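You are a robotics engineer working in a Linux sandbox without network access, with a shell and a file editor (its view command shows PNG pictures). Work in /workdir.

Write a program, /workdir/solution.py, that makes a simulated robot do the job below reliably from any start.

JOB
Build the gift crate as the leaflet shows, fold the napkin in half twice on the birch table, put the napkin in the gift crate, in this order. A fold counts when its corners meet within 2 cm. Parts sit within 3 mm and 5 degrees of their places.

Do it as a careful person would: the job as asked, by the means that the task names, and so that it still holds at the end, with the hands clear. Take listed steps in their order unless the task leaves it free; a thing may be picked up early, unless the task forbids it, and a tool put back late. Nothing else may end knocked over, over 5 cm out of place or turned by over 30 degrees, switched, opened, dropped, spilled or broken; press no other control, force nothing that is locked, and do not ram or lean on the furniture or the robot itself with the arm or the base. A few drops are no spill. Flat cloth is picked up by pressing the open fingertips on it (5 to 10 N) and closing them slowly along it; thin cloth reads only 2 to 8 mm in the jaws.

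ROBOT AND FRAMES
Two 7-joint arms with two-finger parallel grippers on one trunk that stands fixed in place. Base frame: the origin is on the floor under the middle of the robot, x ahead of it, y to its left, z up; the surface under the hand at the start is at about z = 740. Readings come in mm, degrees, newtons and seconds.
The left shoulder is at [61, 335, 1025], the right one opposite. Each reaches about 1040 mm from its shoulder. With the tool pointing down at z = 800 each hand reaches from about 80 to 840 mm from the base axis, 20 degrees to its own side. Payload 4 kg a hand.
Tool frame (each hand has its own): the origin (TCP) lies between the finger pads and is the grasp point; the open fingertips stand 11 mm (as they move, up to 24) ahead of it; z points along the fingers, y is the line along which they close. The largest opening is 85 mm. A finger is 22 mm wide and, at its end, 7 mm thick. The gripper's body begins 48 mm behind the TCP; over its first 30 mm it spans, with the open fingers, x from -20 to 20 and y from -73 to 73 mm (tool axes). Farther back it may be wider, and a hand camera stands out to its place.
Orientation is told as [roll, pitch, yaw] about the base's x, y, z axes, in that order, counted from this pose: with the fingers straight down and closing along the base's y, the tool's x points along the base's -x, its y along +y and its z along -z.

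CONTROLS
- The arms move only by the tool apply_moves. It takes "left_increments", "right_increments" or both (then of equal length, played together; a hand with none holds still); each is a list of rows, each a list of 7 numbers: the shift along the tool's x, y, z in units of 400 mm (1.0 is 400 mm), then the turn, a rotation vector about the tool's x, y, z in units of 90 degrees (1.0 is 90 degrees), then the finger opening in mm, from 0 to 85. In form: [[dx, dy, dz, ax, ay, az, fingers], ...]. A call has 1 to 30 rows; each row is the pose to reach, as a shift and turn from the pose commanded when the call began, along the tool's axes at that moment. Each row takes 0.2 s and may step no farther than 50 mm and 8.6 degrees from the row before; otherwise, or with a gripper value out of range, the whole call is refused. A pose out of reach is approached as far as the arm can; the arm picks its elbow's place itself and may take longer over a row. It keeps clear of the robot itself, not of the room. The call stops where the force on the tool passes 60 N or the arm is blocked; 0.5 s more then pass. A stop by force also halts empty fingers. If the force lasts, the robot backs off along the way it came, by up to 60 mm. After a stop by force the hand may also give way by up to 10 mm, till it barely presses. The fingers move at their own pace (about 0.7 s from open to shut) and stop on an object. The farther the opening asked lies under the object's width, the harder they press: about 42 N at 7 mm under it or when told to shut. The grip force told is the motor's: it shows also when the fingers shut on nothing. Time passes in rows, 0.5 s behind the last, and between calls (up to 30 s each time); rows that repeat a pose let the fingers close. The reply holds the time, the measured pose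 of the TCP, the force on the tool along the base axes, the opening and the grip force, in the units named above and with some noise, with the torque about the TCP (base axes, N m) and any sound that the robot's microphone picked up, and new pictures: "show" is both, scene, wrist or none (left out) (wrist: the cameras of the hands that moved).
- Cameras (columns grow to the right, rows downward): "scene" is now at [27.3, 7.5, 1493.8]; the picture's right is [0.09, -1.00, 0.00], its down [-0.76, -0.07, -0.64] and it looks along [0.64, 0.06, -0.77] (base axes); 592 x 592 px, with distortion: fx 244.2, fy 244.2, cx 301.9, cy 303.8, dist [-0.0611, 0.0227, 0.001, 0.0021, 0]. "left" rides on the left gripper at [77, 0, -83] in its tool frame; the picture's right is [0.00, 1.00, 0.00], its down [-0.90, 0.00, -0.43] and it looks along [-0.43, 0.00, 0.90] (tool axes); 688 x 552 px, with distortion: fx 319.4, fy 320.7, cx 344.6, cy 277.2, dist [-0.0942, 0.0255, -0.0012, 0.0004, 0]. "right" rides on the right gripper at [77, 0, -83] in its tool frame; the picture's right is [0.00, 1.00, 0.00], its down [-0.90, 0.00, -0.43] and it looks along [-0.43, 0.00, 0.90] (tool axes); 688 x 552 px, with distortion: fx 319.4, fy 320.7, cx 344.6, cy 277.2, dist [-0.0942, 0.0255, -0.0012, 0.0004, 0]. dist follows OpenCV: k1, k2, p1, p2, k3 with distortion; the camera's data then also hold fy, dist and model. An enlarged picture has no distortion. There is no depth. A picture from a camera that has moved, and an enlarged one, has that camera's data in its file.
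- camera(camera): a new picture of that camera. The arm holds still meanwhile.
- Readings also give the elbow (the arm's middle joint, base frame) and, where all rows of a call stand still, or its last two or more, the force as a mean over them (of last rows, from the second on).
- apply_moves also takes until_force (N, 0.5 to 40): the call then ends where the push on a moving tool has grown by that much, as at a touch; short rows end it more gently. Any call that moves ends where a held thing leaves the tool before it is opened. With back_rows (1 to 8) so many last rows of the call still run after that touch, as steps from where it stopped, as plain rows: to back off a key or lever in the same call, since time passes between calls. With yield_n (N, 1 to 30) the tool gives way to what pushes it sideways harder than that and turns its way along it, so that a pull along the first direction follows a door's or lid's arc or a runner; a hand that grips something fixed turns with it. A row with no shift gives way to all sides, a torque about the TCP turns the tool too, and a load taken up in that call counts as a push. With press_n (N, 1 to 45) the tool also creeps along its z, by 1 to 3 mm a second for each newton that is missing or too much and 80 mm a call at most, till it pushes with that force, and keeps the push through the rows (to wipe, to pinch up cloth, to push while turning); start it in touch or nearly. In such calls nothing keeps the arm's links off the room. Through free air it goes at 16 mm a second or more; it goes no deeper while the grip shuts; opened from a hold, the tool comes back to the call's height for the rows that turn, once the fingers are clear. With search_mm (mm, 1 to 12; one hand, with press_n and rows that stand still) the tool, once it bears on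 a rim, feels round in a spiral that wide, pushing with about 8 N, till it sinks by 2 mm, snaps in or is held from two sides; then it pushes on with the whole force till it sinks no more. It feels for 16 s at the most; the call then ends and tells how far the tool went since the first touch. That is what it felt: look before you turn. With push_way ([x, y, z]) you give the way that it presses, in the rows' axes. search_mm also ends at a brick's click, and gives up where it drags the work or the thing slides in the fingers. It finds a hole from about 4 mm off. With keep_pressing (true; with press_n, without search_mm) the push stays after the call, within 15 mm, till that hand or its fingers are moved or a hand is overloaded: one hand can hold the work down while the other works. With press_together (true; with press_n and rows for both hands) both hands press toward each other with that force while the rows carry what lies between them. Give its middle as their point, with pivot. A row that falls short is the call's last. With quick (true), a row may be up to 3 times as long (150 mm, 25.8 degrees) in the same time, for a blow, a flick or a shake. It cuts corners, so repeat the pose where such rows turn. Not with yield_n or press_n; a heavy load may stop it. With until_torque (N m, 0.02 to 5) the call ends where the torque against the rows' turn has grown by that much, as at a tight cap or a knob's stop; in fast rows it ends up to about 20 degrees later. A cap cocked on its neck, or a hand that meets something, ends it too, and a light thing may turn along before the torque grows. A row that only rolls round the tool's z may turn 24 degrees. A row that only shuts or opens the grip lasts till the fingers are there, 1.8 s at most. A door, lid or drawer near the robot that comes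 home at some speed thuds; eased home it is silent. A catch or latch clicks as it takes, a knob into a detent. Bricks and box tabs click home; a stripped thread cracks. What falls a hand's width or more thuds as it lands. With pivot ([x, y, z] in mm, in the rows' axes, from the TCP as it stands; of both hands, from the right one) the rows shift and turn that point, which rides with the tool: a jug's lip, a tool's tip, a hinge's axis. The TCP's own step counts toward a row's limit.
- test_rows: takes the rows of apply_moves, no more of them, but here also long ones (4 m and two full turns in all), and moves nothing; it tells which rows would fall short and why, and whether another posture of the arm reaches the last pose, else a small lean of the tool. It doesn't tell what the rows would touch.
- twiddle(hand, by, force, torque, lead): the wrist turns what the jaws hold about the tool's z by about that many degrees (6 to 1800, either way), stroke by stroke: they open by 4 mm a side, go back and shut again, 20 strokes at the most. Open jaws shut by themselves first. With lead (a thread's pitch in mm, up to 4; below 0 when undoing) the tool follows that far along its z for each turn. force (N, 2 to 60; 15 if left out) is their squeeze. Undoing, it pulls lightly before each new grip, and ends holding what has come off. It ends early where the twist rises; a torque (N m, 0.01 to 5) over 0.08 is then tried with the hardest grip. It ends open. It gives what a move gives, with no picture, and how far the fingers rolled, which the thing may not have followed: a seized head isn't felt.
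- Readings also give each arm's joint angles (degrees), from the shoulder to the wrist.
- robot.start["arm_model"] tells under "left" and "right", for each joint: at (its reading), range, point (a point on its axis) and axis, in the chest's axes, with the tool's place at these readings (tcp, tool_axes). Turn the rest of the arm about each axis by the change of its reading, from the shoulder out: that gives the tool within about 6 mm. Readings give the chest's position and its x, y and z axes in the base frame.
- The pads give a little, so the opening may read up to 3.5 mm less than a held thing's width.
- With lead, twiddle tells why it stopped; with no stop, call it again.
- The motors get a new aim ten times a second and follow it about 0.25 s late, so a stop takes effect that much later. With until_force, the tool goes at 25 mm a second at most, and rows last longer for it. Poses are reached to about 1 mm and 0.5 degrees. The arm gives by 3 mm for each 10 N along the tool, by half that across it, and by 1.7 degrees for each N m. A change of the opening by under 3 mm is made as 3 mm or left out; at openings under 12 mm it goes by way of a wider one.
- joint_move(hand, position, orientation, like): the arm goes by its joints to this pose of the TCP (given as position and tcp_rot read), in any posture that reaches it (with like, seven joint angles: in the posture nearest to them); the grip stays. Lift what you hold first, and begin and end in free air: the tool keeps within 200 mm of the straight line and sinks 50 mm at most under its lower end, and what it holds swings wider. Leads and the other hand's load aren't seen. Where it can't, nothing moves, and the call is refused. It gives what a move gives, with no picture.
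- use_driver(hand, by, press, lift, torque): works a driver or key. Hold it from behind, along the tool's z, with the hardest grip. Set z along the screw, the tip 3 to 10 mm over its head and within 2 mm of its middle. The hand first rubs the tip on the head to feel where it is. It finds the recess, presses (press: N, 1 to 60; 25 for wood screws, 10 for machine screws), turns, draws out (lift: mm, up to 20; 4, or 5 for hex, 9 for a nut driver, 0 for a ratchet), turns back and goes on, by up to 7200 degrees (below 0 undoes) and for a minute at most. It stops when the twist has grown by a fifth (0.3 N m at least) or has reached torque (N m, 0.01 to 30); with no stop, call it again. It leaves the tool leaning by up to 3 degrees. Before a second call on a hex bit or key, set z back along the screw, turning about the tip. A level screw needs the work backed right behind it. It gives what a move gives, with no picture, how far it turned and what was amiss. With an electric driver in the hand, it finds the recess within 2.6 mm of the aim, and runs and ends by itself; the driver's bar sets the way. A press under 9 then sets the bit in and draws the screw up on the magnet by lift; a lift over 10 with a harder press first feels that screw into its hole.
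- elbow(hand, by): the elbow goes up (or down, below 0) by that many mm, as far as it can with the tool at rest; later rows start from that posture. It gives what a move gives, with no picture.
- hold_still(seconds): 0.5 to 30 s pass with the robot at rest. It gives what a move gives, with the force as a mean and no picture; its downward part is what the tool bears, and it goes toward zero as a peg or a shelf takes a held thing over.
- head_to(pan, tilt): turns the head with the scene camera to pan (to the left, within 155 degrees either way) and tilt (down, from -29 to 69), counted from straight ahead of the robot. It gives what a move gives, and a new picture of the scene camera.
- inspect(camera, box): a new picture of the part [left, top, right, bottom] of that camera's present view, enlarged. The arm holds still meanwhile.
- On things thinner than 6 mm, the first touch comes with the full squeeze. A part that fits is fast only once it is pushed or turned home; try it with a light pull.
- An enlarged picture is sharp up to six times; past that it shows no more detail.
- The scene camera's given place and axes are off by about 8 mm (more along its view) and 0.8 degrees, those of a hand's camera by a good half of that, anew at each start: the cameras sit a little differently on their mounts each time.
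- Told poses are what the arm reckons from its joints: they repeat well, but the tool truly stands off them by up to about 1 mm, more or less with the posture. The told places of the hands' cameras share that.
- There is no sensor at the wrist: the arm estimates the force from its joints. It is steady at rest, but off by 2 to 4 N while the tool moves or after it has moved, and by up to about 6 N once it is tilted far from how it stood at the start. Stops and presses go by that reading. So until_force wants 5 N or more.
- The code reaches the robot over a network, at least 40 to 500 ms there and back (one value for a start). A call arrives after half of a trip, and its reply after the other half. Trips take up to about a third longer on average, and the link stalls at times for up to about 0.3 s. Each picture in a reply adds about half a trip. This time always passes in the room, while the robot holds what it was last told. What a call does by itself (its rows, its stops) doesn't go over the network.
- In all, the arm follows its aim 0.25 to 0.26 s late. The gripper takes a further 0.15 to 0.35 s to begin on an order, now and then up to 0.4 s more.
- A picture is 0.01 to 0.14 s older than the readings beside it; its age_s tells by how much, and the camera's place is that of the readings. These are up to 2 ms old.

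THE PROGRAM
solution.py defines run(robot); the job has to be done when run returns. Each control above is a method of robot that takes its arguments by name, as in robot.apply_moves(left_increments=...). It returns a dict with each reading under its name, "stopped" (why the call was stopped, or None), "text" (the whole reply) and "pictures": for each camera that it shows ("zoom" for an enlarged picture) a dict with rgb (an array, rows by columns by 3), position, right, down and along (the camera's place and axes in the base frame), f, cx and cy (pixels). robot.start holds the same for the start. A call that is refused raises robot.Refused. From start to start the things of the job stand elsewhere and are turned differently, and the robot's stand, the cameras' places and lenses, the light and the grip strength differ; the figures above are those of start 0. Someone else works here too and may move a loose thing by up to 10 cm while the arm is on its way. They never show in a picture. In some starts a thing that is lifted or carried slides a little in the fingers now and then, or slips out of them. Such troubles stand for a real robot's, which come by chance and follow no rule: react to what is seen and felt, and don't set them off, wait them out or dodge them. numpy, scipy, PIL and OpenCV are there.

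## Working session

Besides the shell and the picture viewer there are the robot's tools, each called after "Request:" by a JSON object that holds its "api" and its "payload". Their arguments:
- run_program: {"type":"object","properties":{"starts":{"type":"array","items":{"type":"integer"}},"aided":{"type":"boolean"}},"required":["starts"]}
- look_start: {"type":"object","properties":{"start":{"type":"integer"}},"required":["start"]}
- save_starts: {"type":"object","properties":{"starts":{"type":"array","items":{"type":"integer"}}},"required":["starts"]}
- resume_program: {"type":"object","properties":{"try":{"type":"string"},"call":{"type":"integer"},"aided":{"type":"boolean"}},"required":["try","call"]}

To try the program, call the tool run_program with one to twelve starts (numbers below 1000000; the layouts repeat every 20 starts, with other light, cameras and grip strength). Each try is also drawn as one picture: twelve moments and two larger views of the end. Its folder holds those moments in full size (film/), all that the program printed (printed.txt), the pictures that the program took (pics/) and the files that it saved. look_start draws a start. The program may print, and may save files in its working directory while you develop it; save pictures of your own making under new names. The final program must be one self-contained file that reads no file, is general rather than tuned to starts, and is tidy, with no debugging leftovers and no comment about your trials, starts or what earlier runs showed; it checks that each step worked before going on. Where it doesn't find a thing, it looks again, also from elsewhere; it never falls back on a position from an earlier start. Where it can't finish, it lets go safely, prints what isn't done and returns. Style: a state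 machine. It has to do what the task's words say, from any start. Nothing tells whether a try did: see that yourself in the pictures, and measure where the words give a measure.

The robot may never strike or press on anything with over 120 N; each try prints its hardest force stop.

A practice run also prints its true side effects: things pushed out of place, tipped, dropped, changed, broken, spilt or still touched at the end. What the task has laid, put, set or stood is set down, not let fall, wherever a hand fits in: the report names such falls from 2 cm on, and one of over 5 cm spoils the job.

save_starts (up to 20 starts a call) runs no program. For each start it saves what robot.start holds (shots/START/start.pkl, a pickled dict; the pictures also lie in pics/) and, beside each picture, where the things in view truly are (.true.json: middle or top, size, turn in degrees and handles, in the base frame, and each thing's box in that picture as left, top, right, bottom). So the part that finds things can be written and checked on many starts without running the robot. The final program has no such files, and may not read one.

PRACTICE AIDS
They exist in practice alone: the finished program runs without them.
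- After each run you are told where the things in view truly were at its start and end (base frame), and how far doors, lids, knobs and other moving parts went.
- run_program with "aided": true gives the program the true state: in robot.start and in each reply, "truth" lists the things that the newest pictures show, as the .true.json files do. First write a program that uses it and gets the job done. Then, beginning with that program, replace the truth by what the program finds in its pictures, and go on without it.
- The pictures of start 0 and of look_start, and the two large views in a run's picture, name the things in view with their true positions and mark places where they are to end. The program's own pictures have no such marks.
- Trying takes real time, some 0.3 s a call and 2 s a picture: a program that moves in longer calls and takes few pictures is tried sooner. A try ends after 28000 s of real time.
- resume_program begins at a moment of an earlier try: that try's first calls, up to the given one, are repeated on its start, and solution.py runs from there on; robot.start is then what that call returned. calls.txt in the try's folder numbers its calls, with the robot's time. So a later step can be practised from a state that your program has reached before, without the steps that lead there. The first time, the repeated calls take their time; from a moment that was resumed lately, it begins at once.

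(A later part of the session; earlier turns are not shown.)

Request:
{"api": "run_program", "payload": {"starts": [220,221,222,223,224,225,226,227,228,229,230,231], "aided": true}}

```text
start 220: the program ran to its end; ended at 360 s after 253 calls; force stops 0; side effects: none; picture: runs/113_start220/film.png
truly, at the start (base frame, mm): gift crate middle [453.0, -53.0, 770.0], turned -102.0 degrees; purple slat middle [298.0, -368.0, 752.0], turned -90.0 degrees; purple slat middle [334.0, -370.0, 752.0], turned -90.0 degrees; orange slat middle [511.0, -368.0, 752.0], turned -90.0 degrees; orange slat middle [547.0, -370.0, 752.0], turned -90.0 degrees; purple slat middle [369.0, -372.0, 752.0], turned -90.0 degrees; purple slat middle [405.0, -368.0, 752.0], turned -90.0 degrees; orange slat middle [582.0, -372.0, 752.0], turned -90.0 degrees; orange slat middle [780.0, -375.0, 744.0], turned -71.0 degrees; purple slat middle [440.0, -370.0, 752.0], turned -90.0 degrees; purple slat middle [476.0, -372.0, 752.0], turned -90.0 degrees; napkin middle [671.0, 378.0, 759.0], its own corners [[612.0, 483.0, 745.0], [576.0, 305.0, 756.0], [726.0, 270.0, 745.0], [768.0, 447.0, 745.0]], 30% lying open; birch table top [548.0, 50.0, 740.0], turned -90.0 degrees; gift crate top [453.0, -53.0, 751.0], turned -102.0 degrees; slat board middle [458.0, -370.0, 744.0], turned -90.0 degrees; crate leaflet middle [725.0, 7.0, 873.0], turned -91.0 degrees
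truly, at the end (base frame, mm): gift crate middle [454.0, -53.0, 770.0], turned -101.0 degrees; purple slat middle [298.0, -368.0, 752.0], turned -90.0 degrees; purple slat middle [334.0, -370.0, 752.0], turned -90.0 degrees; orange slat middle [474.0, 48.0, 764.0], turned 169.0 degrees; orange slat middle [433.0, -156.0, 764.0], turned 169.0 degrees; purple slat middle [556.0, -73.0, 773.0], turned -102.0 degrees; purple slat middle [352.0, -33.0, 773.0], turned -101.0 degrees; orange slat middle [473.0, 41.0, 785.0], turned 169.0 degrees; orange slat middle [780.0, -375.0, 744.0], turned -71.0 degrees; purple slat middle [555.0, -73.0, 755.0], turned -101.0 degrees; purple slat middle [352.0, -33.0, 755.0], turned -101.0 degrees; napkin middle [671.0, 378.0, 759.0], its own corners [[612.0, 483.0, 745.0], [576.0, 305.0, 756.0], [726.0, 270.0, 745.0], [768.0, 447.0, 745.0]], 30% lying open; birch table top [548.0, 50.0, 740.0], turned -90.0 degrees; gift crate top [454.0, -53.0, 751.0], turned -101.0 degrees; slat board middle [458.0, -370.0, 744.0], turned -90.0 degrees; napkin tray middle [672.0, 377.0, 748.0], turned -101.0 degrees
Not finished: recover keeps failing; 6 of 10 slats are in place.

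start 221: the program ran to its end; ended at 856 s after 559 calls; force stops 0; side effects: none; picture: runs/113_start221/film.png
truly, at the start (base frame, mm): gift crate middle [400.0, -20.0, 770.0], turned -73.0 degrees; purple slat middle [218.0, -189.0, 744.0], turned -89.0 degrees; purple slat middle [284.0, -320.0, 752.0], turned -90.0 degrees; orange slat middle [461.0, -318.0, 752.0], turned -90.0 degrees; orange slat middle [497.0, -320.0, 752.0], turned -90.0 degrees; purple slat middle [319.0, -322.0, 752.0], turned -90.0 degrees; purple slat middle [355.0, -318.0, 752.0], turned -90.0 degrees; orange slat middle [636.0, -317.0, 744.0], turned -90.0 degrees; orange slat middle [568.0, -318.0, 752.0], turned -90.0 degrees; purple slat middle [390.0, -320.0, 752.0], turned -90.0 degrees; purple slat middle [426.0, -322.0, 752.0], turned -90.0 degrees; napkin middle [614.0, 462.0, 759.0], its own corners [[556.0, 567.0, 745.0], [519.0, 389.0, 756.0], [669.0, 353.0, 745.0], [712.0, 530.0, 745.0]], 30% lying open; birch table top [498.0, 100.0, 740.0], turned -90.0 degrees; gift crate top [400.0, -20.0, 751.0], turned -73.0 degrees; crate leaflet middle [669.0, 36.0, 873.0], turned -91.0 degrees; slat board middle [408.0, -320.0, 744.0], turned -90.0 degrees
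truly, at the end (base frame, mm): gift crate middle [400.0, -21.0, 770.0], turned -73.0 degrees; purple slat middle [500.0, 10.0, 791.0], turned -73.0 degrees; purple slat middle [301.0, -52.0, 791.0], turned -73.0 degrees; orange slat middle [369.0, 78.0, 764.0], turned -163.0 degrees; orange slat middle [431.0, -121.0, 764.0], turned -163.0 degrees; purple slat middle [301.0, -53.0, 773.0], turned -73.0 degrees; purple slat middle [500.0, 10.0, 773.0], turned -73.0 degrees; orange slat middle [431.0, -121.0, 782.0], turned -163.0 degrees; orange slat middle [369.0, 78.0, 782.0], turned -163.0 degrees; purple slat middle [500.0, 9.0, 755.0], turned -73.0 degrees; purple slat middle [301.0, -52.0, 755.0], turned -73.0 degrees; napkin middle [397.0, -22.0, 756.0], its own corners [[464.0, 65.0, 753.0], [462.0, 70.0, 753.0], [460.0, 59.0, 758.0], [453.0, 63.0, 752.0]], 26% lying open; birch table top [498.0, 100.0, 740.0], turned -90.0 degrees; gift crate top [400.0, -21.0, 751.0], turned -73.0 degrees; crate leaflet middle [669.0, 36.0, 873.0], turned -91.0 degrees; slat board middle [408.0, -320.0, 744.0], turned -90.0 degrees
The crate is built and the folded napkin lies in it.

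start 222: the program ran to its end; ended at 920 s after 476 calls; force stops 0; side effects: none; picture: runs/113_start222/film.png
truly, at the start (base frame, mm): gift crate middle [412.0, -24.0, 770.0], turned -102.0 degrees; purple slat middle [248.0, -318.0, 752.0], turned -90.0 degrees; purple slat middle [284.0, -320.0, 752.0], turned -90.0 degrees; orange slat middle [461.0, -318.0, 752.0], turned -90.0 degrees; orange slat middle [673.0, -325.0, 744.0], turned 87.0 degrees; purple slat middle [319.0, -322.0, 752.0], turned -90.0 degrees; purple slat middle [355.0, -318.0, 752.0], turned -90.0 degrees; orange slat middle [532.0, -322.0, 752.0], turned -90.0 degrees; orange slat middle [568.0, -318.0, 752.0], turned -90.0 degrees; purple slat middle [390.0, -320.0, 752.0], turned -90.0 degrees; purple slat middle [426.0, -322.0, 752.0], turned -90.0 degrees; napkin middle [661.0, 436.0, 759.0], its own corners [[597.0, 538.0, 745.0], [570.0, 358.0, 756.0], [722.0, 331.0, 745.0], [754.0, 509.0, 745.0]], 30% lying open; birch table top [498.0, 100.0, 740.0], turned -90.0 degrees; gift crate top [412.0, -24.0, 751.0], turned -102.0 degrees; crate leaflet middle [676.0, 55.0, 873.0], turned -90.0 degrees; slat board middle [408.0, -320.0, 744.0], turned -90.0 degrees
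truly, at the end (base frame, mm): gift crate middle [412.0, -24.0, 770.0], turned -102.0 degrees; purple slat middle [310.0, -2.0, 791.0], turned -102.0 degrees; purple slat middle [513.0, -46.0, 791.0], turned -102.0 degrees; orange slat middle [434.0, 78.0, 764.0], turned 168.0 degrees; orange slat middle [390.0, -125.0, 782.0], turned -12.0 degrees; purple slat middle [310.0, -2.0, 773.0], turned -102.0 degrees; purple slat middle [514.0, -45.0, 773.0], turned -102.0 degrees; orange slat middle [391.0, -125.0, 764.0], turned 168.0 degrees; orange slat middle [433.0, 78.0, 782.0], turned 168.0 degrees; purple slat middle [513.0, -46.0, 755.0], turned -102.0 degrees; purple slat middle [310.0, -2.0, 755.0], turned -102.0 degrees; napkin middle [413.0, -22.0, 758.0], its own corners [[500.0, 31.0, 753.0], [516.0, 12.0, 757.0], [509.0, 28.0, 754.0], [494.0, 47.0, 755.0]], 26% lying open; birch table top [498.0, 100.0, 740.0], turned -90.0 degrees; gift crate top [412.0, -24.0, 751.0], turned -102.0 degrees; crate leaflet middle [676.0, 55.0, 873.0], turned -90.0 degrees; slat board middle [408.0, -320.0, 744.0], turned -90.0 degrees
The crate is built and the folded napkin lies in it.

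start 223: the program ran to its end; ended at 1002 s after 500 calls; force stops 0; side effects: none; picture: runs/113_start223/film.png
truly, at the start (base frame, mm): gift crate middle [390.0, -134.0, 770.0], turned -84.0 degrees; purple slat middle [248.0, -418.0, 752.0], turned -90.0 degrees; purple slat middle [284.0, -420.0, 752.0], turned -90.0 degrees; orange slat middle [461.0, -418.0, 752.0], turned -90.0 degrees; orange slat middle [497.0, -420.0, 752.0], turned -90.0 degrees; purple slat middle [319.0, -422.0, 752.0], turned -90.0 degrees; purple slat middle [355.0, -418.0, 752.0], turned -90.0 degrees; orange slat middle [532.0, -422.0, 752.0], turned -90.0 degrees; orange slat middle [685.0, -450.0, 744.0], turned -71.0 degrees; purple slat middle [390.0, -420.0, 752.0], turned -90.0 degrees; purple slat middle [426.0, -422.0, 752.0], turned -90.0 degrees; napkin middle [671.0, 365.0, 759.0], its own corners [[601.0, 462.0, 745.0], [586.0, 281.0, 756.0], [739.0, 264.0, 745.0], [760.0, 444.0, 745.0]], 30% lying open; birch table top [498.0, 0.0, 740.0], turned -90.0 degrees; gift crate top [390.0, -134.0, 751.0], turned -84.0 degrees; crate leaflet middle [649.0, -48.0, 873.0], turned -90.0 degrees; slat board middle [408.0, -420.0, 744.0], turned -90.0 degrees
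truly, at the end (base frame, mm): gift crate middle [391.0, -134.0, 770.0], turned -84.0 degrees; purple slat middle [288.0, -145.0, 791.0], turned -84.0 degrees; purple slat middle [494.0, -123.0, 791.0], turned 96.0 degrees; orange slat middle [380.0, -31.0, 764.0], turned -174.0 degrees; orange slat middle [403.0, -238.0, 764.0], turned -174.0 degrees; purple slat middle [288.0, -146.0, 773.0], turned -84.0 degrees; purple slat middle [494.0, -123.0, 773.0], turned -84.0 degrees; orange slat middle [380.0, -30.0, 782.0], turned -174.0 degrees; orange slat middle [403.0, -238.0, 782.0], turned -174.0 degrees; purple slat middle [495.0, -123.0, 755.0], turned -84.0 degrees; purple slat middle [288.0, -145.0, 755.0], turned -84.0 degrees; napkin middle [391.0, -124.0, 756.0], its own corners [[480.0, -49.0, 753.0], [475.0, -48.0, 753.0], [466.0, -56.0, 757.0], [466.0, -58.0, 752.0]], 26% lying open; birch table top [498.0, 0.0, 740.0], turned -90.0 degrees; gift crate top [391.0, -134.0, 751.0], turned -84.0 degrees; crate leaflet middle [649.0, -48.0, 873.0], turned -90.0 degrees; slat board middle [408.0, -420.0, 744.0], turned -90.0 degrees
The crate is built and the folded napkin lies in it.

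start 224: the program ran to its end; ended at 810 s after 473 calls; force stops 0; side effects: none; picture: runs/113_start224/film.png
truly, at the start (base frame, mm): gift crate middle [381.0, -111.0, 770.0], turned -106.0 degrees; purple slat middle [248.0, -418.0, 752.0], turned -90.0 degrees; purple slat middle [284.0, -420.0, 752.0], turned -90.0 degrees; orange slat middle [461.0, -418.0, 752.0], turned -90.0 degrees; orange slat middle [497.0, -420.0, 752.0], turned -90.0 degrees; purple slat middle [319.0, -422.0, 752.0], turned -90.0 degrees; purple slat middle [355.0, -418.0, 752.0], turned -90.0 degrees; orange slat middle [532.0, -422.0, 752.0], turned -90.0 degrees; orange slat middle [673.0, -349.0, 749.0], turned -20.0 degrees; purple slat middle [390.0, -420.0, 752.0], turned -90.0 degrees; purple slat middle [426.0, -422.0, 752.0], turned -90.0 degrees; napkin middle [589.0, 286.0, 759.0], its own corners [[514.0, 380.0, 745.0], [508.0, 198.0, 756.0], [662.0, 189.0, 745.0], [674.0, 370.0, 745.0]], 30% lying open; birch table top [498.0, 0.0, 740.0], turned -90.0 degrees; gift crate top [381.0, -111.0, 751.0], turned -106.0 degrees; crate leaflet middle [676.0, -49.0, 873.0], turned -89.0 degrees; slat board middle [408.0, -420.0, 744.0], turned -90.0 degrees
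truly, at the end (base frame, mm): gift crate middle [381.0, -111.0, 770.0], turned -105.0 degrees; purple slat middle [281.0, -84.0, 791.0], turned -105.0 degrees; purple slat middle [482.0, -138.0, 791.0], turned 75.0 degrees; orange slat middle [409.0, -10.0, 764.0], turned 165.0 degrees; orange slat middle [354.0, -211.0, 764.0], turned 165.0 degrees; purple slat middle [281.0, -83.0, 773.0], turned -105.0 degrees; purple slat middle [482.0, -138.0, 773.0], turned -105.0 degrees; orange slat middle [409.0, -10.0, 782.0], turned 165.0 degrees; orange slat middle [354.0, -211.0, 782.0], turned 165.0 degrees; purple slat middle [282.0, -84.0, 755.0], turned -105.0 degrees; purple slat middle [481.0, -139.0, 755.0], turned -106.0 degrees; napkin middle [376.0, -116.0, 757.0], its own corners [[476.0, -77.0, 753.0], [472.0, -61.0, 752.0], [466.0, -66.0, 760.0], [467.0, -72.0, 752.0]], 25% lying open; birch table top [498.0, 0.0, 740.0], turned -90.0 degrees; gift crate top [381.0, -111.0, 751.0], turned -105.0 degrees; slat board middle [408.0, -420.0, 744.0], turned -90.0 degrees; crate leaflet middle [676.0, -49.0, 873.0], turned -89.0 degrees
The crate is built and the folded napkin lies in it.

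start 225: the program ran to its end; ended at 730 s after 451 calls; force stops 0; side effects: none; picture: runs/113_start225/film.png
truly, at the start (base frame, mm): gift crate middle [404.0, -109.0, 770.0], turned -85.0 degrees; purple slat middle [240.0, -425.0, 752.0], turned -89.0 degrees; purple slat middle [276.0, -426.0, 752.0], turned -89.0 degrees; orange slat middle [453.0, -419.0, 752.0], turned -89.0 degrees; orange slat middle [514.0, -470.0, 752.0], turned -94.0 degrees; purple slat middle [312.0, -427.0, 752.0], turned -89.0 degrees; purple slat middle [347.0, -422.0, 752.0], turned -89.0 degrees; orange slat middle [696.0, -446.0, 744.0], turned -106.0 degrees; orange slat middle [560.0, -417.0, 752.0], turned -89.0 degrees; purple slat middle [382.0, -423.0, 752.0], turned -89.0 degrees; purple slat middle [418.0, -424.0, 752.0], turned -89.0 degrees; napkin middle [629.0, 319.0, 759.0], its own corners [[518.0, 365.0, 745.0], [600.0, 203.0, 756.0], [740.0, 269.0, 745.0], [662.0, 433.0, 745.0]], 30% lying open; birch table top [498.0, 0.0, 740.0], turned -90.0 degrees; gift crate top [404.0, -109.0, 751.0], turned -85.0 degrees; slat board middle [400.0, -423.0, 744.0], turned -89.0 degrees; crate leaflet middle [654.0, -57.0, 873.0], turned -88.0 degrees
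truly, at the end (base frame, mm): gift crate middle [405.0, -109.0, 770.0], turned -85.0 degrees; purple slat middle [302.0, -118.0, 791.0], turned -85.0 degrees; purple slat middle [509.0, -100.0, 791.0], turned 95.0 degrees; orange slat middle [396.0, -6.0, 764.0], turned -175.0 degrees; orange slat middle [415.0, -213.0, 764.0], turned -175.0 degrees; purple slat middle [301.0, -119.0, 773.0], turned -85.0 degrees; purple slat middle [509.0, -100.0, 773.0], turned -85.0 degrees; orange slat middle [414.0, -213.0, 782.0], turned -175.0 degrees; orange slat middle [396.0, -6.0, 782.0], turned -175.0 degrees; purple slat middle [302.0, -119.0, 755.0], turned -85.0 degrees; purple slat middle [508.0, -100.0, 755.0], turned -84.0 degrees; napkin middle [411.0, -99.0, 759.0], its own corners [[494.0, -30.0, 753.0], [485.0, -29.0, 753.0], [470.0, -29.0, 759.0], [467.0, -7.0, 755.0]], 25% lying open; birch table top [498.0, 0.0, 740.0], turned -90.0 degrees; gift crate top [405.0, -109.0, 751.0], turned -85.0 degrees; crate leaflet middle [654.0, -57.0, 873.0], turned -88.0 degrees; slat board middle [400.0, -423.0, 744.0], turned -89.0 degrees
The crate is built and the folded napkin lies in it.

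start 226: the program ran to its end; ended at 838 s after 448 calls; force stops 0; side effects: none; picture: runs/113_start226/film.png
truly, at the start (base frame, mm): gift crate middle [388.0, -170.0, 770.0], turned -110.0 degrees; purple slat middle [224.0, -502.0, 744.0], turned 88.0 degrees; purple slat middle [284.0, -470.0, 752.0], turned -90.0 degrees; orange slat middle [461.0, -468.0, 752.0], turned -90.0 degrees; orange slat middle [497.0, -470.0, 752.0], turned -90.0 degrees; purple slat middle [319.0, -472.0, 752.0], turned -90.0 degrees; purple slat middle [355.0, -468.0, 752.0], turned -90.0 degrees; orange slat middle [532.0, -472.0, 752.0], turned -90.0 degrees; orange slat middle [700.0, -472.0, 744.0], turned 117.0 degrees; purple slat middle [390.0, -470.0, 752.0], turned -90.0 degrees; purple slat middle [426.0, -472.0, 752.0], turned -90.0 degrees; napkin middle [656.0, 244.0, 759.0], its own corners [[577.0, 334.0, 745.0], [578.0, 152.0, 756.0], [732.0, 149.0, 745.0], [737.0, 330.0, 745.0]], 30% lying open; birch table top [498.0, -50.0, 740.0], turned -90.0 degrees; gift crate top [388.0, -170.0, 751.0], turned -110.0 degrees; slat board middle [408.0, -470.0, 744.0], turned -90.0 degrees; crate leaflet middle [677.0, -93.0, 873.0], turned -89.0 degrees
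truly, at the end (base frame, mm): gift crate middle [388.0, -171.0, 770.0], turned -110.0 degrees; purple slat middle [291.0, -135.0, 791.0], turned 70.0 degrees; purple slat middle [485.0, -206.0, 791.0], turned -110.0 degrees; orange slat middle [424.0, -72.0, 764.0], turned 160.0 degrees; orange slat middle [353.0, -268.0, 764.0], turned 160.0 degrees; purple slat middle [290.0, -136.0, 773.0], turned -110.0 degrees; purple slat middle [486.0, -206.0, 773.0], turned -110.0 degrees; orange slat middle [424.0, -73.0, 782.0], turned 160.0 degrees; orange slat middle [353.0, -268.0, 782.0], turned -20.0 degrees; purple slat middle [486.0, -206.0, 755.0], turned -110.0 degrees; purple slat middle [290.0, -135.0, 755.0], turned -110.0 degrees; napkin middle [387.0, 243.0, 742.0], its own corners [[326.0, 404.0, 742.0], [312.0, 87.0, 742.0], [285.0, 98.0, 741.0], [331.0, 414.0, 741.0]], 53% lying open; birch table top [498.0, -50.0, 740.0], turned -90.0 degrees; gift crate top [388.0, -171.0, 751.0], turned -110.0 degrees; napkin tray middle [657.0, 242.0, 748.0], turned -89.0 degrees; crate leaflet middle [677.0, -93.0, 873.0], turned -89.0 degrees
Not finished: stopped; 10 of 10 slats are in place.

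start 227: the program ran to its end; ended at 732 s after 470 calls; force stops 0; side effects: none; picture: runs/113_start227/film.png
truly, at the start (base frame, mm): gift crate middle [413.0, -169.0, 770.0], turned -100.0 degrees; purple slat middle [248.0, -468.0, 752.0], turned -90.0 degrees; purple slat middle [284.0, -470.0, 752.0], turned -90.0 degrees; orange slat middle [461.0, -468.0, 752.0], turned -90.0 degrees; orange slat middle [497.0, -470.0, 752.0], turned -90.0 degrees; purple slat middle [324.0, -441.0, 752.0], turned 91.0 degrees; purple slat middle [355.0, -468.0, 752.0], turned -90.0 degrees; orange slat middle [698.0, -494.0, 744.0], turned 104.0 degrees; orange slat middle [541.0, -529.0, 752.0], turned 93.0 degrees; purple slat middle [390.0, -470.0, 752.0], turned -90.0 degrees; purple slat middle [426.0, -472.0, 752.0], turned -90.0 degrees; napkin middle [675.0, 279.0, 759.0], its own corners [[599.0, 372.0, 745.0], [594.0, 191.0, 756.0], [748.0, 182.0, 745.0], [759.0, 363.0, 745.0]], 30% lying open; birch table top [498.0, -50.0, 740.0], turned -90.0 degrees; gift crate top [413.0, -169.0, 751.0], turned -100.0 degrees; crate leaflet middle [667.0, -96.0, 873.0], turned -91.0 degrees; slat board middle [408.0, -470.0, 744.0], turned -90.0 degrees
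truly, at the end (base frame, mm): gift crate middle [413.0, -170.0, 770.0], turned -100.0 degrees; purple slat middle [310.0, -153.0, 791.0], turned -100.0 degrees; purple slat middle [515.0, -187.0, 791.0], turned -100.0 degrees; orange slat middle [430.0, -67.0, 764.0], turned 170.0 degrees; orange slat middle [396.0, -272.0, 764.0], turned 170.0 degrees; purple slat middle [310.0, -152.0, 773.0], turned 80.0 degrees; purple slat middle [515.0, -188.0, 773.0], turned -100.0 degrees; orange slat middle [395.0, -272.0, 782.0], turned -10.0 degrees; orange slat middle [431.0, -67.0, 782.0], turned -10.0 degrees; purple slat middle [515.0, -187.0, 755.0], turned -100.0 degrees; purple slat middle [310.0, -152.0, 755.0], turned -100.0 degrees; napkin middle [416.0, -169.0, 755.0], its own corners [[514.0, -123.0, 752.0], [517.0, -123.0, 756.0], [510.0, -131.0, 758.0], [501.0, -112.0, 752.0]], 26% lying open; birch table top [498.0, -50.0, 740.0], turned -90.0 degrees; gift crate top [413.0, -170.0, 751.0], turned -100.0 degrees; crate leaflet middle [667.0, -96.0, 873.0], turned -91.0 degrees; slat board middle [408.0, -470.0, 744.0], turned -90.0 degrees
The crate is built and the folded napkin lies in it.

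start 228: the program ran to its end; ended at 761 s after 525 calls; force stops 0; side effects: none; picture: runs/113_start228/film.png
truly, at the start (base frame, mm): gift crate middle [404.0, -46.0, 770.0], turned -92.0 degrees; purple slat middle [237.0, -272.0, 752.0], turned 94.0 degrees; purple slat middle [284.0, -320.0, 752.0], turned -90.0 degrees; orange slat middle [461.0, -318.0, 752.0], turned -90.0 degrees; orange slat middle [497.0, -320.0, 752.0], turned -90.0 degrees; purple slat middle [319.0, -322.0, 752.0], turned -90.0 degrees; purple slat middle [355.0, -318.0, 752.0], turned -90.0 degrees; orange slat middle [532.0, -322.0, 752.0], turned -90.0 degrees; orange slat middle [707.0, -320.0, 744.0], turned -62.0 degrees; purple slat middle [390.0, -320.0, 752.0], turned -90.0 degrees; purple slat middle [426.0, -322.0, 752.0], turned -90.0 degrees; napkin middle [657.0, 411.0, 759.0], its own corners [[565.0, 490.0, 745.0], [593.0, 310.0, 756.0], [746.0, 329.0, 745.0], [724.0, 509.0, 745.0]], 30% lying open; birch table top [498.0, 100.0, 740.0], turned -90.0 degrees; gift crate top [404.0, -46.0, 751.0], turned -92.0 degrees; crate leaflet middle [666.0, 60.0, 873.0], turned -91.0 degrees; slat board middle [408.0, -320.0, 744.0], turned -90.0 degrees
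truly, at the end (base frame, mm): gift crate middle [405.0, -46.0, 770.0], turned -93.0 degrees; purple slat middle [301.0, -41.0, 791.0], turned 87.0 degrees; purple slat middle [508.0, -51.0, 791.0], turned -93.0 degrees; orange slat middle [410.0, 58.0, 764.0], turned 177.0 degrees; orange slat middle [401.0, -150.0, 764.0], turned 177.0 degrees; purple slat middle [509.0, -50.0, 773.0], turned -92.0 degrees; purple slat middle [301.0, -41.0, 773.0], turned -93.0 degrees; orange slat middle [409.0, 59.0, 782.0], turned 177.0 degrees; orange slat middle [400.0, -149.0, 782.0], turned 177.0 degrees; purple slat middle [509.0, -51.0, 755.0], turned -93.0 degrees; purple slat middle [300.0, -40.0, 755.0], turned -93.0 degrees; napkin middle [403.0, -45.0, 756.0], its own corners [[503.0, -2.0, 752.0], [497.0, 12.0, 752.0], [493.0, 11.0, 755.0], [484.0, 16.0, 752.0]], 26% lying open; birch table top [498.0, 100.0, 740.0], turned -90.0 degrees; gift crate top [405.0, -46.0, 751.0], turned -93.0 degrees; crate leaflet middle [666.0, 60.0, 873.0], turned -91.0 degrees; slat board middle [408.0, -320.0, 744.0], turned -90.0 degrees
The crate is built and the folded napkin lies in it.

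start 229: the program ran to its end; ended at 708 s after 464 calls; force stops 0; side effects: none; picture: runs/113_start229/film.png
truly, at the start (base frame, mm): gift crate middle [464.0, -178.0, 770.0], turned -96.0 degrees; purple slat middle [292.0, -474.0, 752.0], turned -88.0 degrees; purple slat middle [327.0, -475.0, 752.0], turned -88.0 degrees; orange slat middle [505.0, -467.0, 752.0], turned -88.0 degrees; orange slat middle [540.0, -468.0, 752.0], turned -88.0 degrees; purple slat middle [363.0, -476.0, 752.0], turned -88.0 degrees; purple slat middle [398.0, -470.0, 752.0], turned -88.0 degrees; orange slat middle [576.0, -469.0, 752.0], turned -88.0 degrees; orange slat middle [743.0, -466.0, 744.0], turned -65.0 degrees; purple slat middle [434.0, -471.0, 752.0], turned -88.0 degrees; purple slat middle [469.0, -472.0, 752.0], turned -88.0 degrees; napkin middle [674.0, 353.0, 759.0], its own corners [[627.0, 463.0, 745.0], [572.0, 290.0, 756.0], [717.0, 239.0, 745.0], [778.0, 410.0, 745.0]], 30% lying open; birch table top [548.0, -50.0, 740.0], turned -90.0 degrees; gift crate top [464.0, -178.0, 751.0], turned -96.0 degrees; crate leaflet middle [718.0, -94.0, 873.0], turned -90.0 degrees; slat board middle [451.0, -471.0, 744.0], turned -88.0 degrees
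truly, at the end (base frame, mm): gift crate middle [464.0, -179.0, 770.0], turned -96.0 degrees; purple slat middle [361.0, -168.0, 791.0], turned -95.0 degrees; purple slat middle [568.0, -189.0, 791.0], turned -96.0 degrees; orange slat middle [474.0, -75.0, 764.0], turned 174.0 degrees; orange slat middle [454.0, -283.0, 764.0], turned 174.0 degrees; purple slat middle [361.0, -168.0, 773.0], turned -96.0 degrees; purple slat middle [568.0, -188.0, 773.0], turned -96.0 degrees; orange slat middle [474.0, -75.0, 782.0], turned 174.0 degrees; orange slat middle [454.0, -282.0, 782.0], turned 174.0 degrees; purple slat middle [568.0, -189.0, 755.0], turned -96.0 degrees; purple slat middle [361.0, -169.0, 755.0], turned -96.0 degrees; napkin middle [464.0, -174.0, 755.0], its own corners [[566.0, -129.0, 753.0], [557.0, -111.0, 752.0], [553.0, -115.0, 758.0], [555.0, -130.0, 752.0]], 26% lying open; birch table top [548.0, -50.0, 740.0], turned -90.0 degrees; gift crate top [464.0, -179.0, 751.0], turned -96.0 degrees; crate leaflet middle [718.0, -94.0, 873.0], turned -90.0 degrees; slat board middle [451.0, -471.0, 744.0], turned -88.0 degrees
The crate is built and the folded napkin lies in it.

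start 230: the program ran to its end; ended at 919 s after 573 calls; force stops 0; side effects: none; picture: runs/113_start230/film.png
truly, at the start (base frame, mm): gift crate middle [420.0, -177.0, 770.0], turned -98.0 degrees; purple slat middle [248.0, -468.0, 752.0], turned -90.0 degrees; purple slat middle [284.0, -470.0, 752.0], turned -90.0 degrees; orange slat middle [461.0, -468.0, 752.0], turned -90.0 degrees; orange slat middle [497.0, -470.0, 752.0], turned -90.0 degrees; purple slat middle [319.0, -472.0, 752.0], turned -90.0 degrees; purple slat middle [355.0, -468.0, 752.0], turned -90.0 degrees; orange slat middle [532.0, -472.0, 752.0], turned -90.0 degrees; orange slat middle [664.0, -395.0, 749.0], turned -158.0 degrees; purple slat middle [390.0, -470.0, 752.0], turned -90.0 degrees; purple slat middle [426.0, -472.0, 752.0], turned -90.0 degrees; napkin middle [659.0, 278.0, 759.0], its own corners [[610.0, 387.0, 745.0], [558.0, 213.0, 756.0], [705.0, 165.0, 745.0], [762.0, 337.0, 745.0]], 30% lying open; birch table top [498.0, -50.0, 740.0], turned -90.0 degrees; gift crate top [420.0, -177.0, 751.0], turned -98.0 degrees; slat board middle [408.0, -470.0, 744.0], turned -90.0 degrees; crate leaflet middle [675.0, -98.0, 873.0], turned -89.0 degrees
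truly, at the end (base frame, mm): gift crate middle [420.0, -177.0, 770.0], turned -98.0 degrees; purple slat middle [317.0, -163.0, 791.0], turned 82.0 degrees; purple slat middle [524.0, -190.0, 791.0], turned -98.0 degrees; orange slat middle [434.0, -74.0, 764.0], turned 172.0 degrees; orange slat middle [406.0, -280.0, 764.0], turned 172.0 degrees; purple slat middle [318.0, -163.0, 773.0], turned -98.0 degrees; purple slat middle [523.0, -191.0, 773.0], turned -98.0 degrees; orange slat middle [434.0, -74.0, 782.0], turned 172.0 degrees; orange slat middle [407.0, -280.0, 782.0], turned 172.0 degrees; purple slat middle [523.0, -191.0, 755.0], turned -98.0 degrees; purple slat middle [318.0, -163.0, 755.0], turned -98.0 degrees; napkin middle [421.0, -172.0, 755.0], its own corners [[522.0, -121.0, 752.0], [519.0, -122.0, 753.0], [505.0, -125.0, 758.0], [504.0, -103.0, 753.0]], 26% lying open; birch table top [498.0, -50.0, 740.0], turned -90.0 degrees; gift crate top [420.0, -177.0, 751.0], turned -98.0 degrees; crate leaflet middle [675.0, -98.0, 873.0], turned -89.0 degrees; slat board middle [408.0, -470.0, 744.0], turned -90.0 degrees
The crate is built and the folded napkin lies in it.

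start 231: the program ran to its end; ended at 1011 s after 559 calls; force stops 0; side effects: none; picture: runs/113_start231/film.png
truly, at the start (base frame, mm): gift crate middle [453.0, -188.0, 770.0], turned -94.0 degrees; purple slat middle [293.0, -409.0, 752.0], turned -93.0 degrees; purple slat middle [334.0, -470.0, 752.0], turned -90.0 degrees; orange slat middle [511.0, -468.0, 752.0], turned -90.0 degrees; orange slat middle [547.0, -470.0, 752.0], turned -90.0 degrees; purple slat middle [365.0, -517.0, 752.0], turned 89.0 degrees; purple slat middle [405.0, -468.0, 752.0], turned -90.0 degrees; orange slat middle [582.0, -472.0, 752.0], turned -90.0 degrees; orange slat middle [708.0, -471.0, 744.0], turned 117.0 degrees; purple slat middle [440.0, -470.0, 752.0], turned -90.0 degrees; purple slat middle [476.0, -472.0, 752.0], turned -90.0 degrees; napkin middle [658.0, 317.0, 759.0], its own corners [[584.0, 412.0, 745.0], [576.0, 230.0, 756.0], [730.0, 219.0, 745.0], [743.0, 400.0, 745.0]], 30% lying open; birch table top [548.0, -50.0, 740.0], turned -90.0 degrees; gift crate top [453.0, -188.0, 751.0], turned -94.0 degrees; crate leaflet middle [698.0, -108.0, 873.0], turned -89.0 degrees; slat board middle [458.0, -470.0, 744.0], turned -90.0 degrees
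truly, at the end (base frame, mm): gift crate middle [453.0, -188.0, 770.0], turned -94.0 degrees; purple slat middle [350.0, -181.0, 791.0], turned 86.0 degrees; purple slat middle [350.0, -181.0, 773.0], turned -94.0 degrees; orange slat middle [460.0, -84.0, 764.0], turned 176.0 degrees; orange slat middle [447.0, -292.0, 764.0], turned 176.0 degrees; purple slat middle [557.0, -195.0, 791.0], turned 86.0 degrees; purple slat middle [557.0, -194.0, 773.0], turned -93.0 degrees; orange slat middle [460.0, -85.0, 782.0], turned 176.0 degrees; orange slat middle [447.0, -292.0, 782.0], turned -4.0 degrees; purple slat middle [556.0, -195.0, 755.0], turned -94.0 degrees; purple slat middle [350.0, -182.0, 755.0], turned -94.0 degrees; napkin middle [459.0, -173.0, 758.0], its own corners [[554.0, -106.0, 755.0], [554.0, -115.0, 759.0], [549.0, -140.0, 760.0], [488.0, -94.0, 767.0]], 25% lying open; birch table top [548.0, -50.0, 740.0], turned -90.0 degrees; gift crate top [453.0, -188.0, 751.0], turned -94.0 degrees; crate leaflet middle [698.0, -108.0, 873.0], turned -89.0 degrees; slat board middle [458.0, -470.0, 744.0], turned -90.0 degrees
The crate is built and the folded napkin lies in it.
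```

```bash
cd /workdir; cat > dev/cs <<'E'
# compact cloth summary: cs run#
cd /workdir; python3 dev/uv.py $1 QUARTER survey $2 | awk '/^start/{printf "\n%s %s", substr($0,6,4), substr($0,index($0,"{"),60); last=""; next} {sub(/^ +/,""); gsub(/ \| /,"|"); if ($1=="sur") {if ($2=="half") last=$3" "$4; next}; if ($1=="plo" && $3=="half") {if ($2!="undone") printf "\n    H%s(%s)", $2,last;} else if ($1=="plo") {if ($2!="undone") printf "\n    Q%s %s", $2, $3} else if ($1=="pat") printf "  p %s %s", $2,$3; else if ($1=="QUA") printf "  F %s", $2; else if ($1=="END") printf "  E %s %s", $2,$3; else if ($1!="IN") printf " [%s]", substr($0,1,70)}'; echo
E
bash dev/cs 113; for d in runs/113_*; do echo -n "${d: -3} "; grep -E "^(mount L|refind|ends)" $d/log.txt | sed 's/.*recess/rec/; s/mount L//' | awk '{printf "%s; ", substr($0,1,48)}'; echo; done
```

```text
220  {Q_BACK: 65} [INTERRUPTED stopped in row 1 (right hand): the held thing left the too] [INTERRUPTED the arm fell short t=348.2 right p=[ 746.6 -383.2  977.4] ] [INTERRUPTED the arm fell short t=349.5 right p=[ 744.9 -383.8  983.2] ] [INTERRUPTED the arm fell short t=350.9 right p=[ 743.8 -383.6  988.6] ] [INTERRUPTED the arm fell short t=352.2 right p=[ 742.3 -383.6  995.1] ] [INTERRUPTED the arm fell short t=353.5 right p=[ 741.4 -383.6  999.5] ] [INTERRUPTED the arm fell short t=354.7 right p=[ 741.1 -383.6 1003.5] ] [INTERRUPTED the arm fell short t=356.0 right p=[ 739.9 -383.5 1008.5] ] [INTERRUPTED the arm fell short t=357.3 right p=[ 738.8 -383.6 1012.6] ] [TROUBLE recover keeps failing]
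221  {Q_BACK: 48}
    H3.7(3,2,1 -5,1,0)  F 2,-3,0|8,8,0|-3,3,15  p 2,-3,0|8,9,0|-2,6,7 =13
    Q8.1 2,-2,0|6,10,0|-2,3,8
    Q3.7 1,-2,0|5,8,0|-2,-3,7  E 11,-1,1|11,4,1|6,-6,6 =12
222  {Q_BACK: 65}
    H4.3(-4,-9,-1 21,-8,0)  F -10,4,-1|9,-7,5|-7,9,5  p -10,4,-1|8,-9,5|-9,9,1 =25
    Q5.0 -10,4,-1|7,-7,5|-10,10,1  E 9,-14,-2|29,-30,2|19,-15,-1 =41
223  {Q_BACK: 48} [INTERRUPTED stopped in row 3 (right hand): the held thing left the too] [INTERRUPTED stopped in row 6 (right hand): the held thing left the too]
    H3.9(3,9,2 -7,6,0)  F 7,-1,2|9,9,2|-3,4,16  p 7,-1,1|8,10,0|-2,8,7 =14
    Q6.5 8,-1,1|7,11,0|-2,7,8
    Q3.9 7,0,1|5,11,0|1,0,7  E 15,7,1|10,9,1|0,2,5 =17
224  {Q_BACK: 65}
    H4.0(1,3,2 -2,3,0)  F 4,1,2|3,11,2|-8,9,15  p 5,1,1|3,12,0|-5,11,7 =15
    Q3.6 5,0,1|3,12,0|-4,3,8  E 10,-2,1|2,12,0|-3,5,8 =17
225  {Q_BACK: 48}
    H4.0(3,3,1 -5,-1,1)  F 4,-2,1|6,10,2|-9,5,14  p 4,-2,0|6,10,-1|-7,7,6 =15
    Q2.8 3,-2,0|4,10,-1|-7,2,7  E 25,-25,-2|16,-23,-2|1,-22,4 =36
226  {Q_BACK: 65} [INTERRUPTED stopped in row 9 (right hand): the held thing left the too] [int ['stopped in row 9 (right hand): the held thing left the tool; the] [int ['stopped in row 9 (right hand): the held thing left the tool; the] [TROUBLE stopped]
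227  {Q_BACK: 48}
    H3.5(7,2,1 -8,4,0)  F 1,-5,1|8,6,1|-4,-1,17  p 1,-4,0|7,7,0|-1,2,7 =13
    Q7.6 2,-5,0|6,7,0|-2,1,8
    Q5.7 1,-5,1|5,7,0|-2,-1,8  E 15,-9,0|18,-8,4|12,-17,6 =22
228  {Q_BACK: 65}
    H3.2(0,1,1 -3,1,0)  F 1,2,1|9,9,0|0,7,14  p 2,2,1|9,10,1|1,9,5 =13
    Q4.0 2,1,1|10,9,1|3,4,5  E 20,-17,0|13,-4,0|9,-5,3 =26
229  {Q_BACK: 48}
    H4.3(1,5,1 -5,2,0)  F 6,2,1|7,11,1|-3,6,15  p 6,1,1|6,11,1|-2,8,5 =13
    Q3.6 6,2,1|5,13,1|-4,11,5  E 11,2,1|0,19,0|-4,15,6 =20
230  {Q_BACK: 65}
    H4.5(3,6,2 -6,2,0)  F 4,0,1|5,8,1|-6,4,14  p 5,0,1|6,8,1|-3,5,6 =11
    Q6.8 4,-1,1|4,9,1|-4,-1,6
    Q6.8 4,-1,1|3,8,1|-4,-2,6
    Q11.2 5,-1,1|5,4,2|-1,-5,7
    Q10.8 4,0,1|4,5,2|-2,-6,7
    Q10.8 4,0,1|5,3,2|-2,-7,6
    Q4.0 5,0,1|5,1,2|2,-13,7  E 20,-15,-1|17,-17,0|4,-22,5 =25
231  {Q_BACK: 48}
    H4.7(7,-2,3 -4,-1,0)  F 1,-5,1|3,-3,4|-10,-8,13  p 2,-5,1|4,-3,2|-7,-7,7 =13
    Q9.9 1,-5,1|3,-3,2|-7,-9,8
    Q9.9 2,-4,1|4,-3,2|-2,-12,7
    Q9.9 2,-4,1|4,-3,2|-1,-12,7
    Q4.7 3,-4,1|6,-5,2|9,-26,8  E 67,-7,-12|67,-16,-8|64,-42,-7 =77
220 
221  [ 2.06  1.75 -2.74 -0.08  0.25 -0.23] 0.3443641; rec -0.2; refind [0.52 1.48 0.  ] -4.5 0.5533216785501551; 
222  [-6.44  2.89 -6.27 -0.35 -0.02  0.11] 0.4205021; rec -2.8; refind [-3.51 -1.77  0.  ] 0.0 0.757560398843553; 
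223  [ 4.95 -2.07 -0.23  0.12 -0.21  0.19] 0.8222035; rec 3.8; refind [-0.46  4.44  0.  ] -4.5 0.59722222222222; 
224  [7.3  2.18 1.97 0.32 0.28 0.05] 0.5365637439468; rec 0.5; refind [ 0.27 10.39  0.  ] -3.0 0.48197706540425; 
225  [ 3.48  0.61 -6.31  0.11 -0.22  0.16] 0.3151997; rec -1.5; refind [ 2.27 -1.16  0.  ] 1.5 0.666666666666666; 
226  [-2.74  3.44 -2.27  0.11  0.01 -0.03] 0.4638462; 
227  [-3.93  0.89  5.28 -0.16  0.1   0.21] 0.3802666; rec 1.2; refind [-1.37 -1.94  0.  ] 0.0 0.75; 
228  [-4.58  2.36 -7.14 -0.28 -0.11 -0.17] 1.4475211;  [-4.29  2.84 -7.04 -0.21 -0.14 -0.19] 0.3089812; rec -0.3; refind [-2.23  1.25  0.  ] -1.5000000000000004 0; 
229  [-0.76  2.6   0.46  0.2  -0.06 -0.04] 0.3972955; rec 2.4; refind [ 0.29 -1.43  0.  ] 0.0 0.662968198458353; 
230  [-0.86 -1.47  4.83  0.1   0.04  0.39] 0.2282587; rec 1.0; refind [-0.12  2.74  0.  ] -1.5 0.84722222222222; 
231  [ 1.18  2.29 -0.01  0.    0.1  -0.26] 0.3609081; rec -0.6; refind [-4.81 -3.75  0.  ] -1.4999999999999996 0; 
```

```bash
cd /workdir && grep -n -m1 -A14 "== 6 of" runs/113_start220/log.txt | cut -c1-260; grep -B12 -A6 -m1 INTERR runs/113_start220/log.txt | cut -c1-330 | tail -12; tail -22 runs/113_start226/log.txt | cut -c1-260
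```

```text
132:== 6 of 10 slats are in place 291.6
133-- choose_slat
134-- inspect_slat
135-slat orange [ 583.49 -476.72  756.78  583.38 -268.71  756.59] cost 0.10014948536266047 hold [-18.    0.   16.9] [1. 0. 0.]
136-- take_slat
137-down [ 583.42 -354.7   773.57] t=304.5 right p=[ 583.3 -354.9  773.3] rot=[-0.2, 0.1, -90.1] F=[0.8, 1.0, 0.4] w=26.0 q=[7, 48, 17, 90, -18, 45, 107] stop=None
138-grip t=306.2 right p=[ 583.5 -355.   773.6] rot=[-0.2, -0.4, -90.1] F=[0.6, -0.4, -0.3] w=14.0 q=[8, 48, 17, 90, -17, 45, 106] stop=None
139-- aim_slat
140-held [-16.98   0.45  20.81] [99.91 -0.22 -4.34] True
141-crate [454.77 -54.53 750.89] -11.4 [0.47 0.47]
142-- thread_slat
143-INTERRUPTED stopped in row 1 (right hand): the held thing left the tool; the commanded pose is now the measured one t=314.6 right p=[492.6  45.1 834.5] rot=[-0.1, -2.6, 168.7] F=[1.2, 1.7, -0.4] w=0.0 q=[61, 53, 43, 75, -38, 68, -26] stop=stopped in row 1 
144-- recover
145-- survey
146-crate [454.87 -54.13 750.89] -11.4 [0.28 0.23 0.16 0.49]
grip t=306.2 right p=[ 583.5 -355.   773.6] rot=[-0.2, -0.4, -90.1] F=[0.6, -0.4, -0.3] w=14.0 q=[8, 48, 17, 90, -17, 45, 106] stop=None
- aim_slat
held [-16.98   0.45  20.81] [99.91 -0.22 -4.34] True
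crate [454.77 -54.53 750.89] -11.4 [0.47 0.47]
- thread_slat
INTERRUPTED stopped in row 1 (right hand): the held thing left the tool; the commanded pose is now the measured one t=314.6 right p=[492.6  45.1 834.5] rot=[-0.1, -2.6, 168.7] F=[1.2, 1.7, -0.4] w=0.0 q=[61, 53, 43, 75, -38, 68, -26] stop=stopped in row 1 (right hand): the held thing left the tool; the commanded pose is now the
- recover
- survey
crate [454.87 -54.13 750.89] -11.4 [0.28 0.23 0.16 0.49]
crate zoom [454.87 -54.13 750.89] -11.4 [0.25 0.39 0.44 0.5 ]
- choose_slat
- inspect_slat
survey 75549 49 (8, 8) [346. 254. 741.] 4 270 285 T[[248, 395, 741], [213, 97, 741], [525, 161, 742], [496, 391, 741]] d03=248 d12=318 all=408
hands gap 30.648035671294622
dragged [array([520., 396., 741.]), array([519., 113., 741.])]
- pinch_middle
survey 89933 63 (8, 8) [385. 251. 741.] 0 304 304 T[[260, 399, 741], [220, 104, 741], [537, 100, 742], [533, 418, 741]] d03=274 d12=317 all=443
MARK flat 779.2
hem [1.   0.01 0.  ] -0.024800777435302734 0.08690595626831055
hem [-0.01  1.    0.  ] 0.0655055046081543 0.009157657623291016
pinch at [[374.4, 392.5], [373.0, 115.9]]
hands gap 62.67870790172714
still 0 0
pinch [2.3, 2.3] T[[261, 413, 741], [235, 100, 741], [527, 99, 742], [517, 419, 741]] d03=256 d12=292 all=426
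- lay_half
carried [375. 255. 927.  89. 290.] [2.3, 2.0] T[[385, 421, 786], [367, 107, 781], [392, 100, 783], [386, 416, 780]] d03=8 d12=26 all=321
carried [187. 230. 924.  90. 290.] [2.3, 1.6] T[[195, 398, 785], [190, 85, 780], [196, 95, 754], [205, 406, 784]] d03=13 d12=28 all=321
INTERRUPTED stopped in row 9 (right hand): the held thing left the tool; the commanded pose is now the measured one t=830.9 right p=[463.9  84.8 768.6] rot=[0.3, 0.6, -89.8] F=[-1.5, 0.6, 0.8] w=0.0 q=[36, 54, -18, 77, 19, 51, 31] stop=stopped in row 9 (right 
- recover
t=830.9 left p=[463.5 374.9 768.5] rot=[-0.2, 0.0, 90.3] F=[0.1, 0.2, 1.1] w=2.0 q=[-10, 38, -5, 114, 7, 28, 90] stop=stopped in row 9 (right hand): the held thing left the tool; the commanded pose is now the
t=830.9 right p=[463.9  84.8 768.6] rot=[0.3, 0.6, -89.8] F=[-1.5, 0.6, 0.8] w=0.0 q=[36, 54, -18, 77, 19, 51, 31] stop=stopped in row 9 (right hand): the held thing left the tool; the commanded pose is now the
int ['stopped in row 9 (right hand): the held thing left the tool; the commanded pose is now the measured one']
int ['stopped in row 9 (right hand): the held thing left the tool; the commanded pose is now the measured one']
TROUBLE stopped
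```

```bash
cd /workdir && for n in 53 54 55 56 57 58; do echo "#### e$n"; cat dev/e$n.py | cut -c1-220; done | head -120; for n in 100 101 102 103 104 105 106 108 109 110; do d=$(ls -d runs/${n}_* | head -1); echo -n "$n($(ls -d runs/${n}_* | wc -l)): "; tail -1 $d/solution.py | cut -c1-150; done
```

```text
#### e53
@resumed
def run(w,f,robot):
    L=f.left; C=corners(robot); F=C.mean(0); dbg(tc(robot))
    T=at_height(F+[40,70,0],740)
    def P(p,roll,op): 
        ax=turn([0,1,0],-roll)@tool_axes(90); return (p-ax[:,2]*fingertip_reach(op),ax)
    f.travel(L,raised(P(T,0,40),40),40)
    for roll in (-4,-2,-1,0,1,2,4):
        dbg('table',roll,press_read(f,L,P(T,roll,40),8,40))
    dbg('table15',press_read(f,L,P(T,0,40),15,40))
    S=at_height(F+[70,-70,0],745); f.travel(L,raised(P(S,0,40),40),40)
    dbg('stack',press_read(f,L,P(S,0,40),8,40),tc(robot))
    dbg('stack15',press_read(f,L,P(S,0,40),15,40),tc(robot))
    E=at_height([C[:,0].min()+10,F[1]-70,0],743); L.go(raised(P(E,0,40),20))
    for roll in (2,4,5,6,7,8,10):
        dbg('edge',roll,press_read(f,L,P(E,roll,40),8,40))
    dbg(tc(robot))
#### e54
@resumed
def run(w,f,robot):
    transfer8(f,robot,**V)
#### e55
@resumed
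def run(w,f,robot):
    L=f.left; dbg(tc(robot))
    for sq in (7,13,20):
        C=corners(robot)
        iron(f,L,C[2]+[14,3,0],np.array([0,1.,0]),180,742,squeeze=sq)
    f.look_at(at_height(C[2],745),90,90)
#### e56
@resumed
def run(w,f,robot):
    transfer9(f,robot,**V)
#### e57
@scratch
def run(w,f,robot):
    k=[0,1,2,3,6,7,9,10,11,12,14,16].index(w.layout)
    V=dict(near=[20,45,70][k%3],inset=[30,42][k//3%2]); T=dict(inset=[43,56][k//6],look=False)
    dbg('VAR',w.layout,V,T)
    to_half(w,f); fold2s(f,robot,**V); transfer9(f,robot,**T)
#### e58
@resumed
def run(w,f,robot):
    L=f.left; C=corners(robot); F=C[[0,3]].mean(0); dbg('start',tc(robot))
    def side(P,yaw,lean=45):
        f.travel(L,L.within_reach(P,tool_axes(yaw,lean),60),85); v=L.look(); L.look_closer(v,np.array([P+[-80,0,0],P+[80,0,0],P+[0,-40,0],P+[0,30,20]]),10)
    def press(p,force,secs,yaw=90):
        pose=L.within_reach(at_height(p,740),tool_axes(yaw))
        f.travel(L,raised(pose,50),0) if L.opening else L.go(raised(pose,35)); L.go(raised(pose,25)); L.feel(*raised(pose,-8),6)
        L.command([L.pose]*int(secs*5),press_n=force); z=L.tip[2]; L.command([raised(pose,20),raised(pose,45)]); dbg('press',p-F,force,z,tc(robot))
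    P=at_height(F+[75,0,0],745)
    side(P,90,50)
    for x in (115,95,75,55,35,15): press(F+[x,-5,0],12,1.5,180)
    side(P,90,50)
    side(P,180,50)
100(1): SAVED= [{'mountR': [-4.34, 0.31, 1.48, -0.19, -0.07, 0.12], 'castR': [0.05, -0.1], 'crate': ([413.0, -169.0, 751.0], -10.0), 'stand': ([570.3491589986
101(1): SAVED= [{'mountR': [-4.34, 0.31, 1.48, -0.19, -0.07, 0.12], 'castR': [0.05, -0.1], 'crate': ([413.0, -169.0, 751.0], -10.0), 'stand': ([570.3491589986
102(1): SAVED= [{'mountR': [-4.34, 0.31, 1.48, -0.19, -0.07, 0.12], 'castR': [0.05, -0.1], 'crate': ([413.0, -169.0, 751.0], -10.0), 'stand': ([570.3491589986
103(1): SAVED= [{'mountR': [-4.34, 0.31, 1.48, -0.19, -0.07, 0.12], 'castR': [0.05, -0.1], 'crate': ([413.0, -169.0, 751.0], -10.0), 'stand': ([570.3491589986
104(1): SAVED= [{'mountR': [-4.34, 0.31, 1.48, -0.19, -0.07, 0.12], 'castR': [0.05, -0.1], 'crate': ([413.0, -169.0, 751.0], -10.0), 'stand': ([570.3491589986
105(1): SAVED= [{'mountR': [-4.34, 0.31, 1.48, -0.19, -0.07, 0.12], 'castR': [0.05, -0.1], 'crate': ([413.0, -169.0, 751.0], -10.0), 'stand': ([570.3491589986
106(1): SAVED= [{'mountR': [-4.34, 0.31, 1.48, -0.19, -0.07, 0.12], 'castR': [0.05, -0.1], 'crate': ([413.0, -169.0, 751.0], -10.0), 'stand': ([570.3491589986
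108(1): SAVED= [{'mountR': [0.45, 2.97, 2.18, -0.02, -0.42, -0.04], 'castR': [0.05, -0.1], 'crate': ([453.0, -188.0, 751.0], -4.0), 'stand': ([608.67916970228
109(1): SAVED= [{'mountR': [0.45, 2.97, 2.18, -0.02, -0.42, -0.04], 'castR': [0.05, -0.1], 'crate': ([453.0, -188.0, 751.0], -4.0), 'stand': ([608.67916970228
110(1): SAVED= [{'mountR': [0.45, 2.97, 2.18, -0.02, -0.42, -0.04], 'castR': [0.05, -0.1], 'crate': ([453.0, -188.0, 751.0], -4.0), 'stand': ([608.67916970228
```

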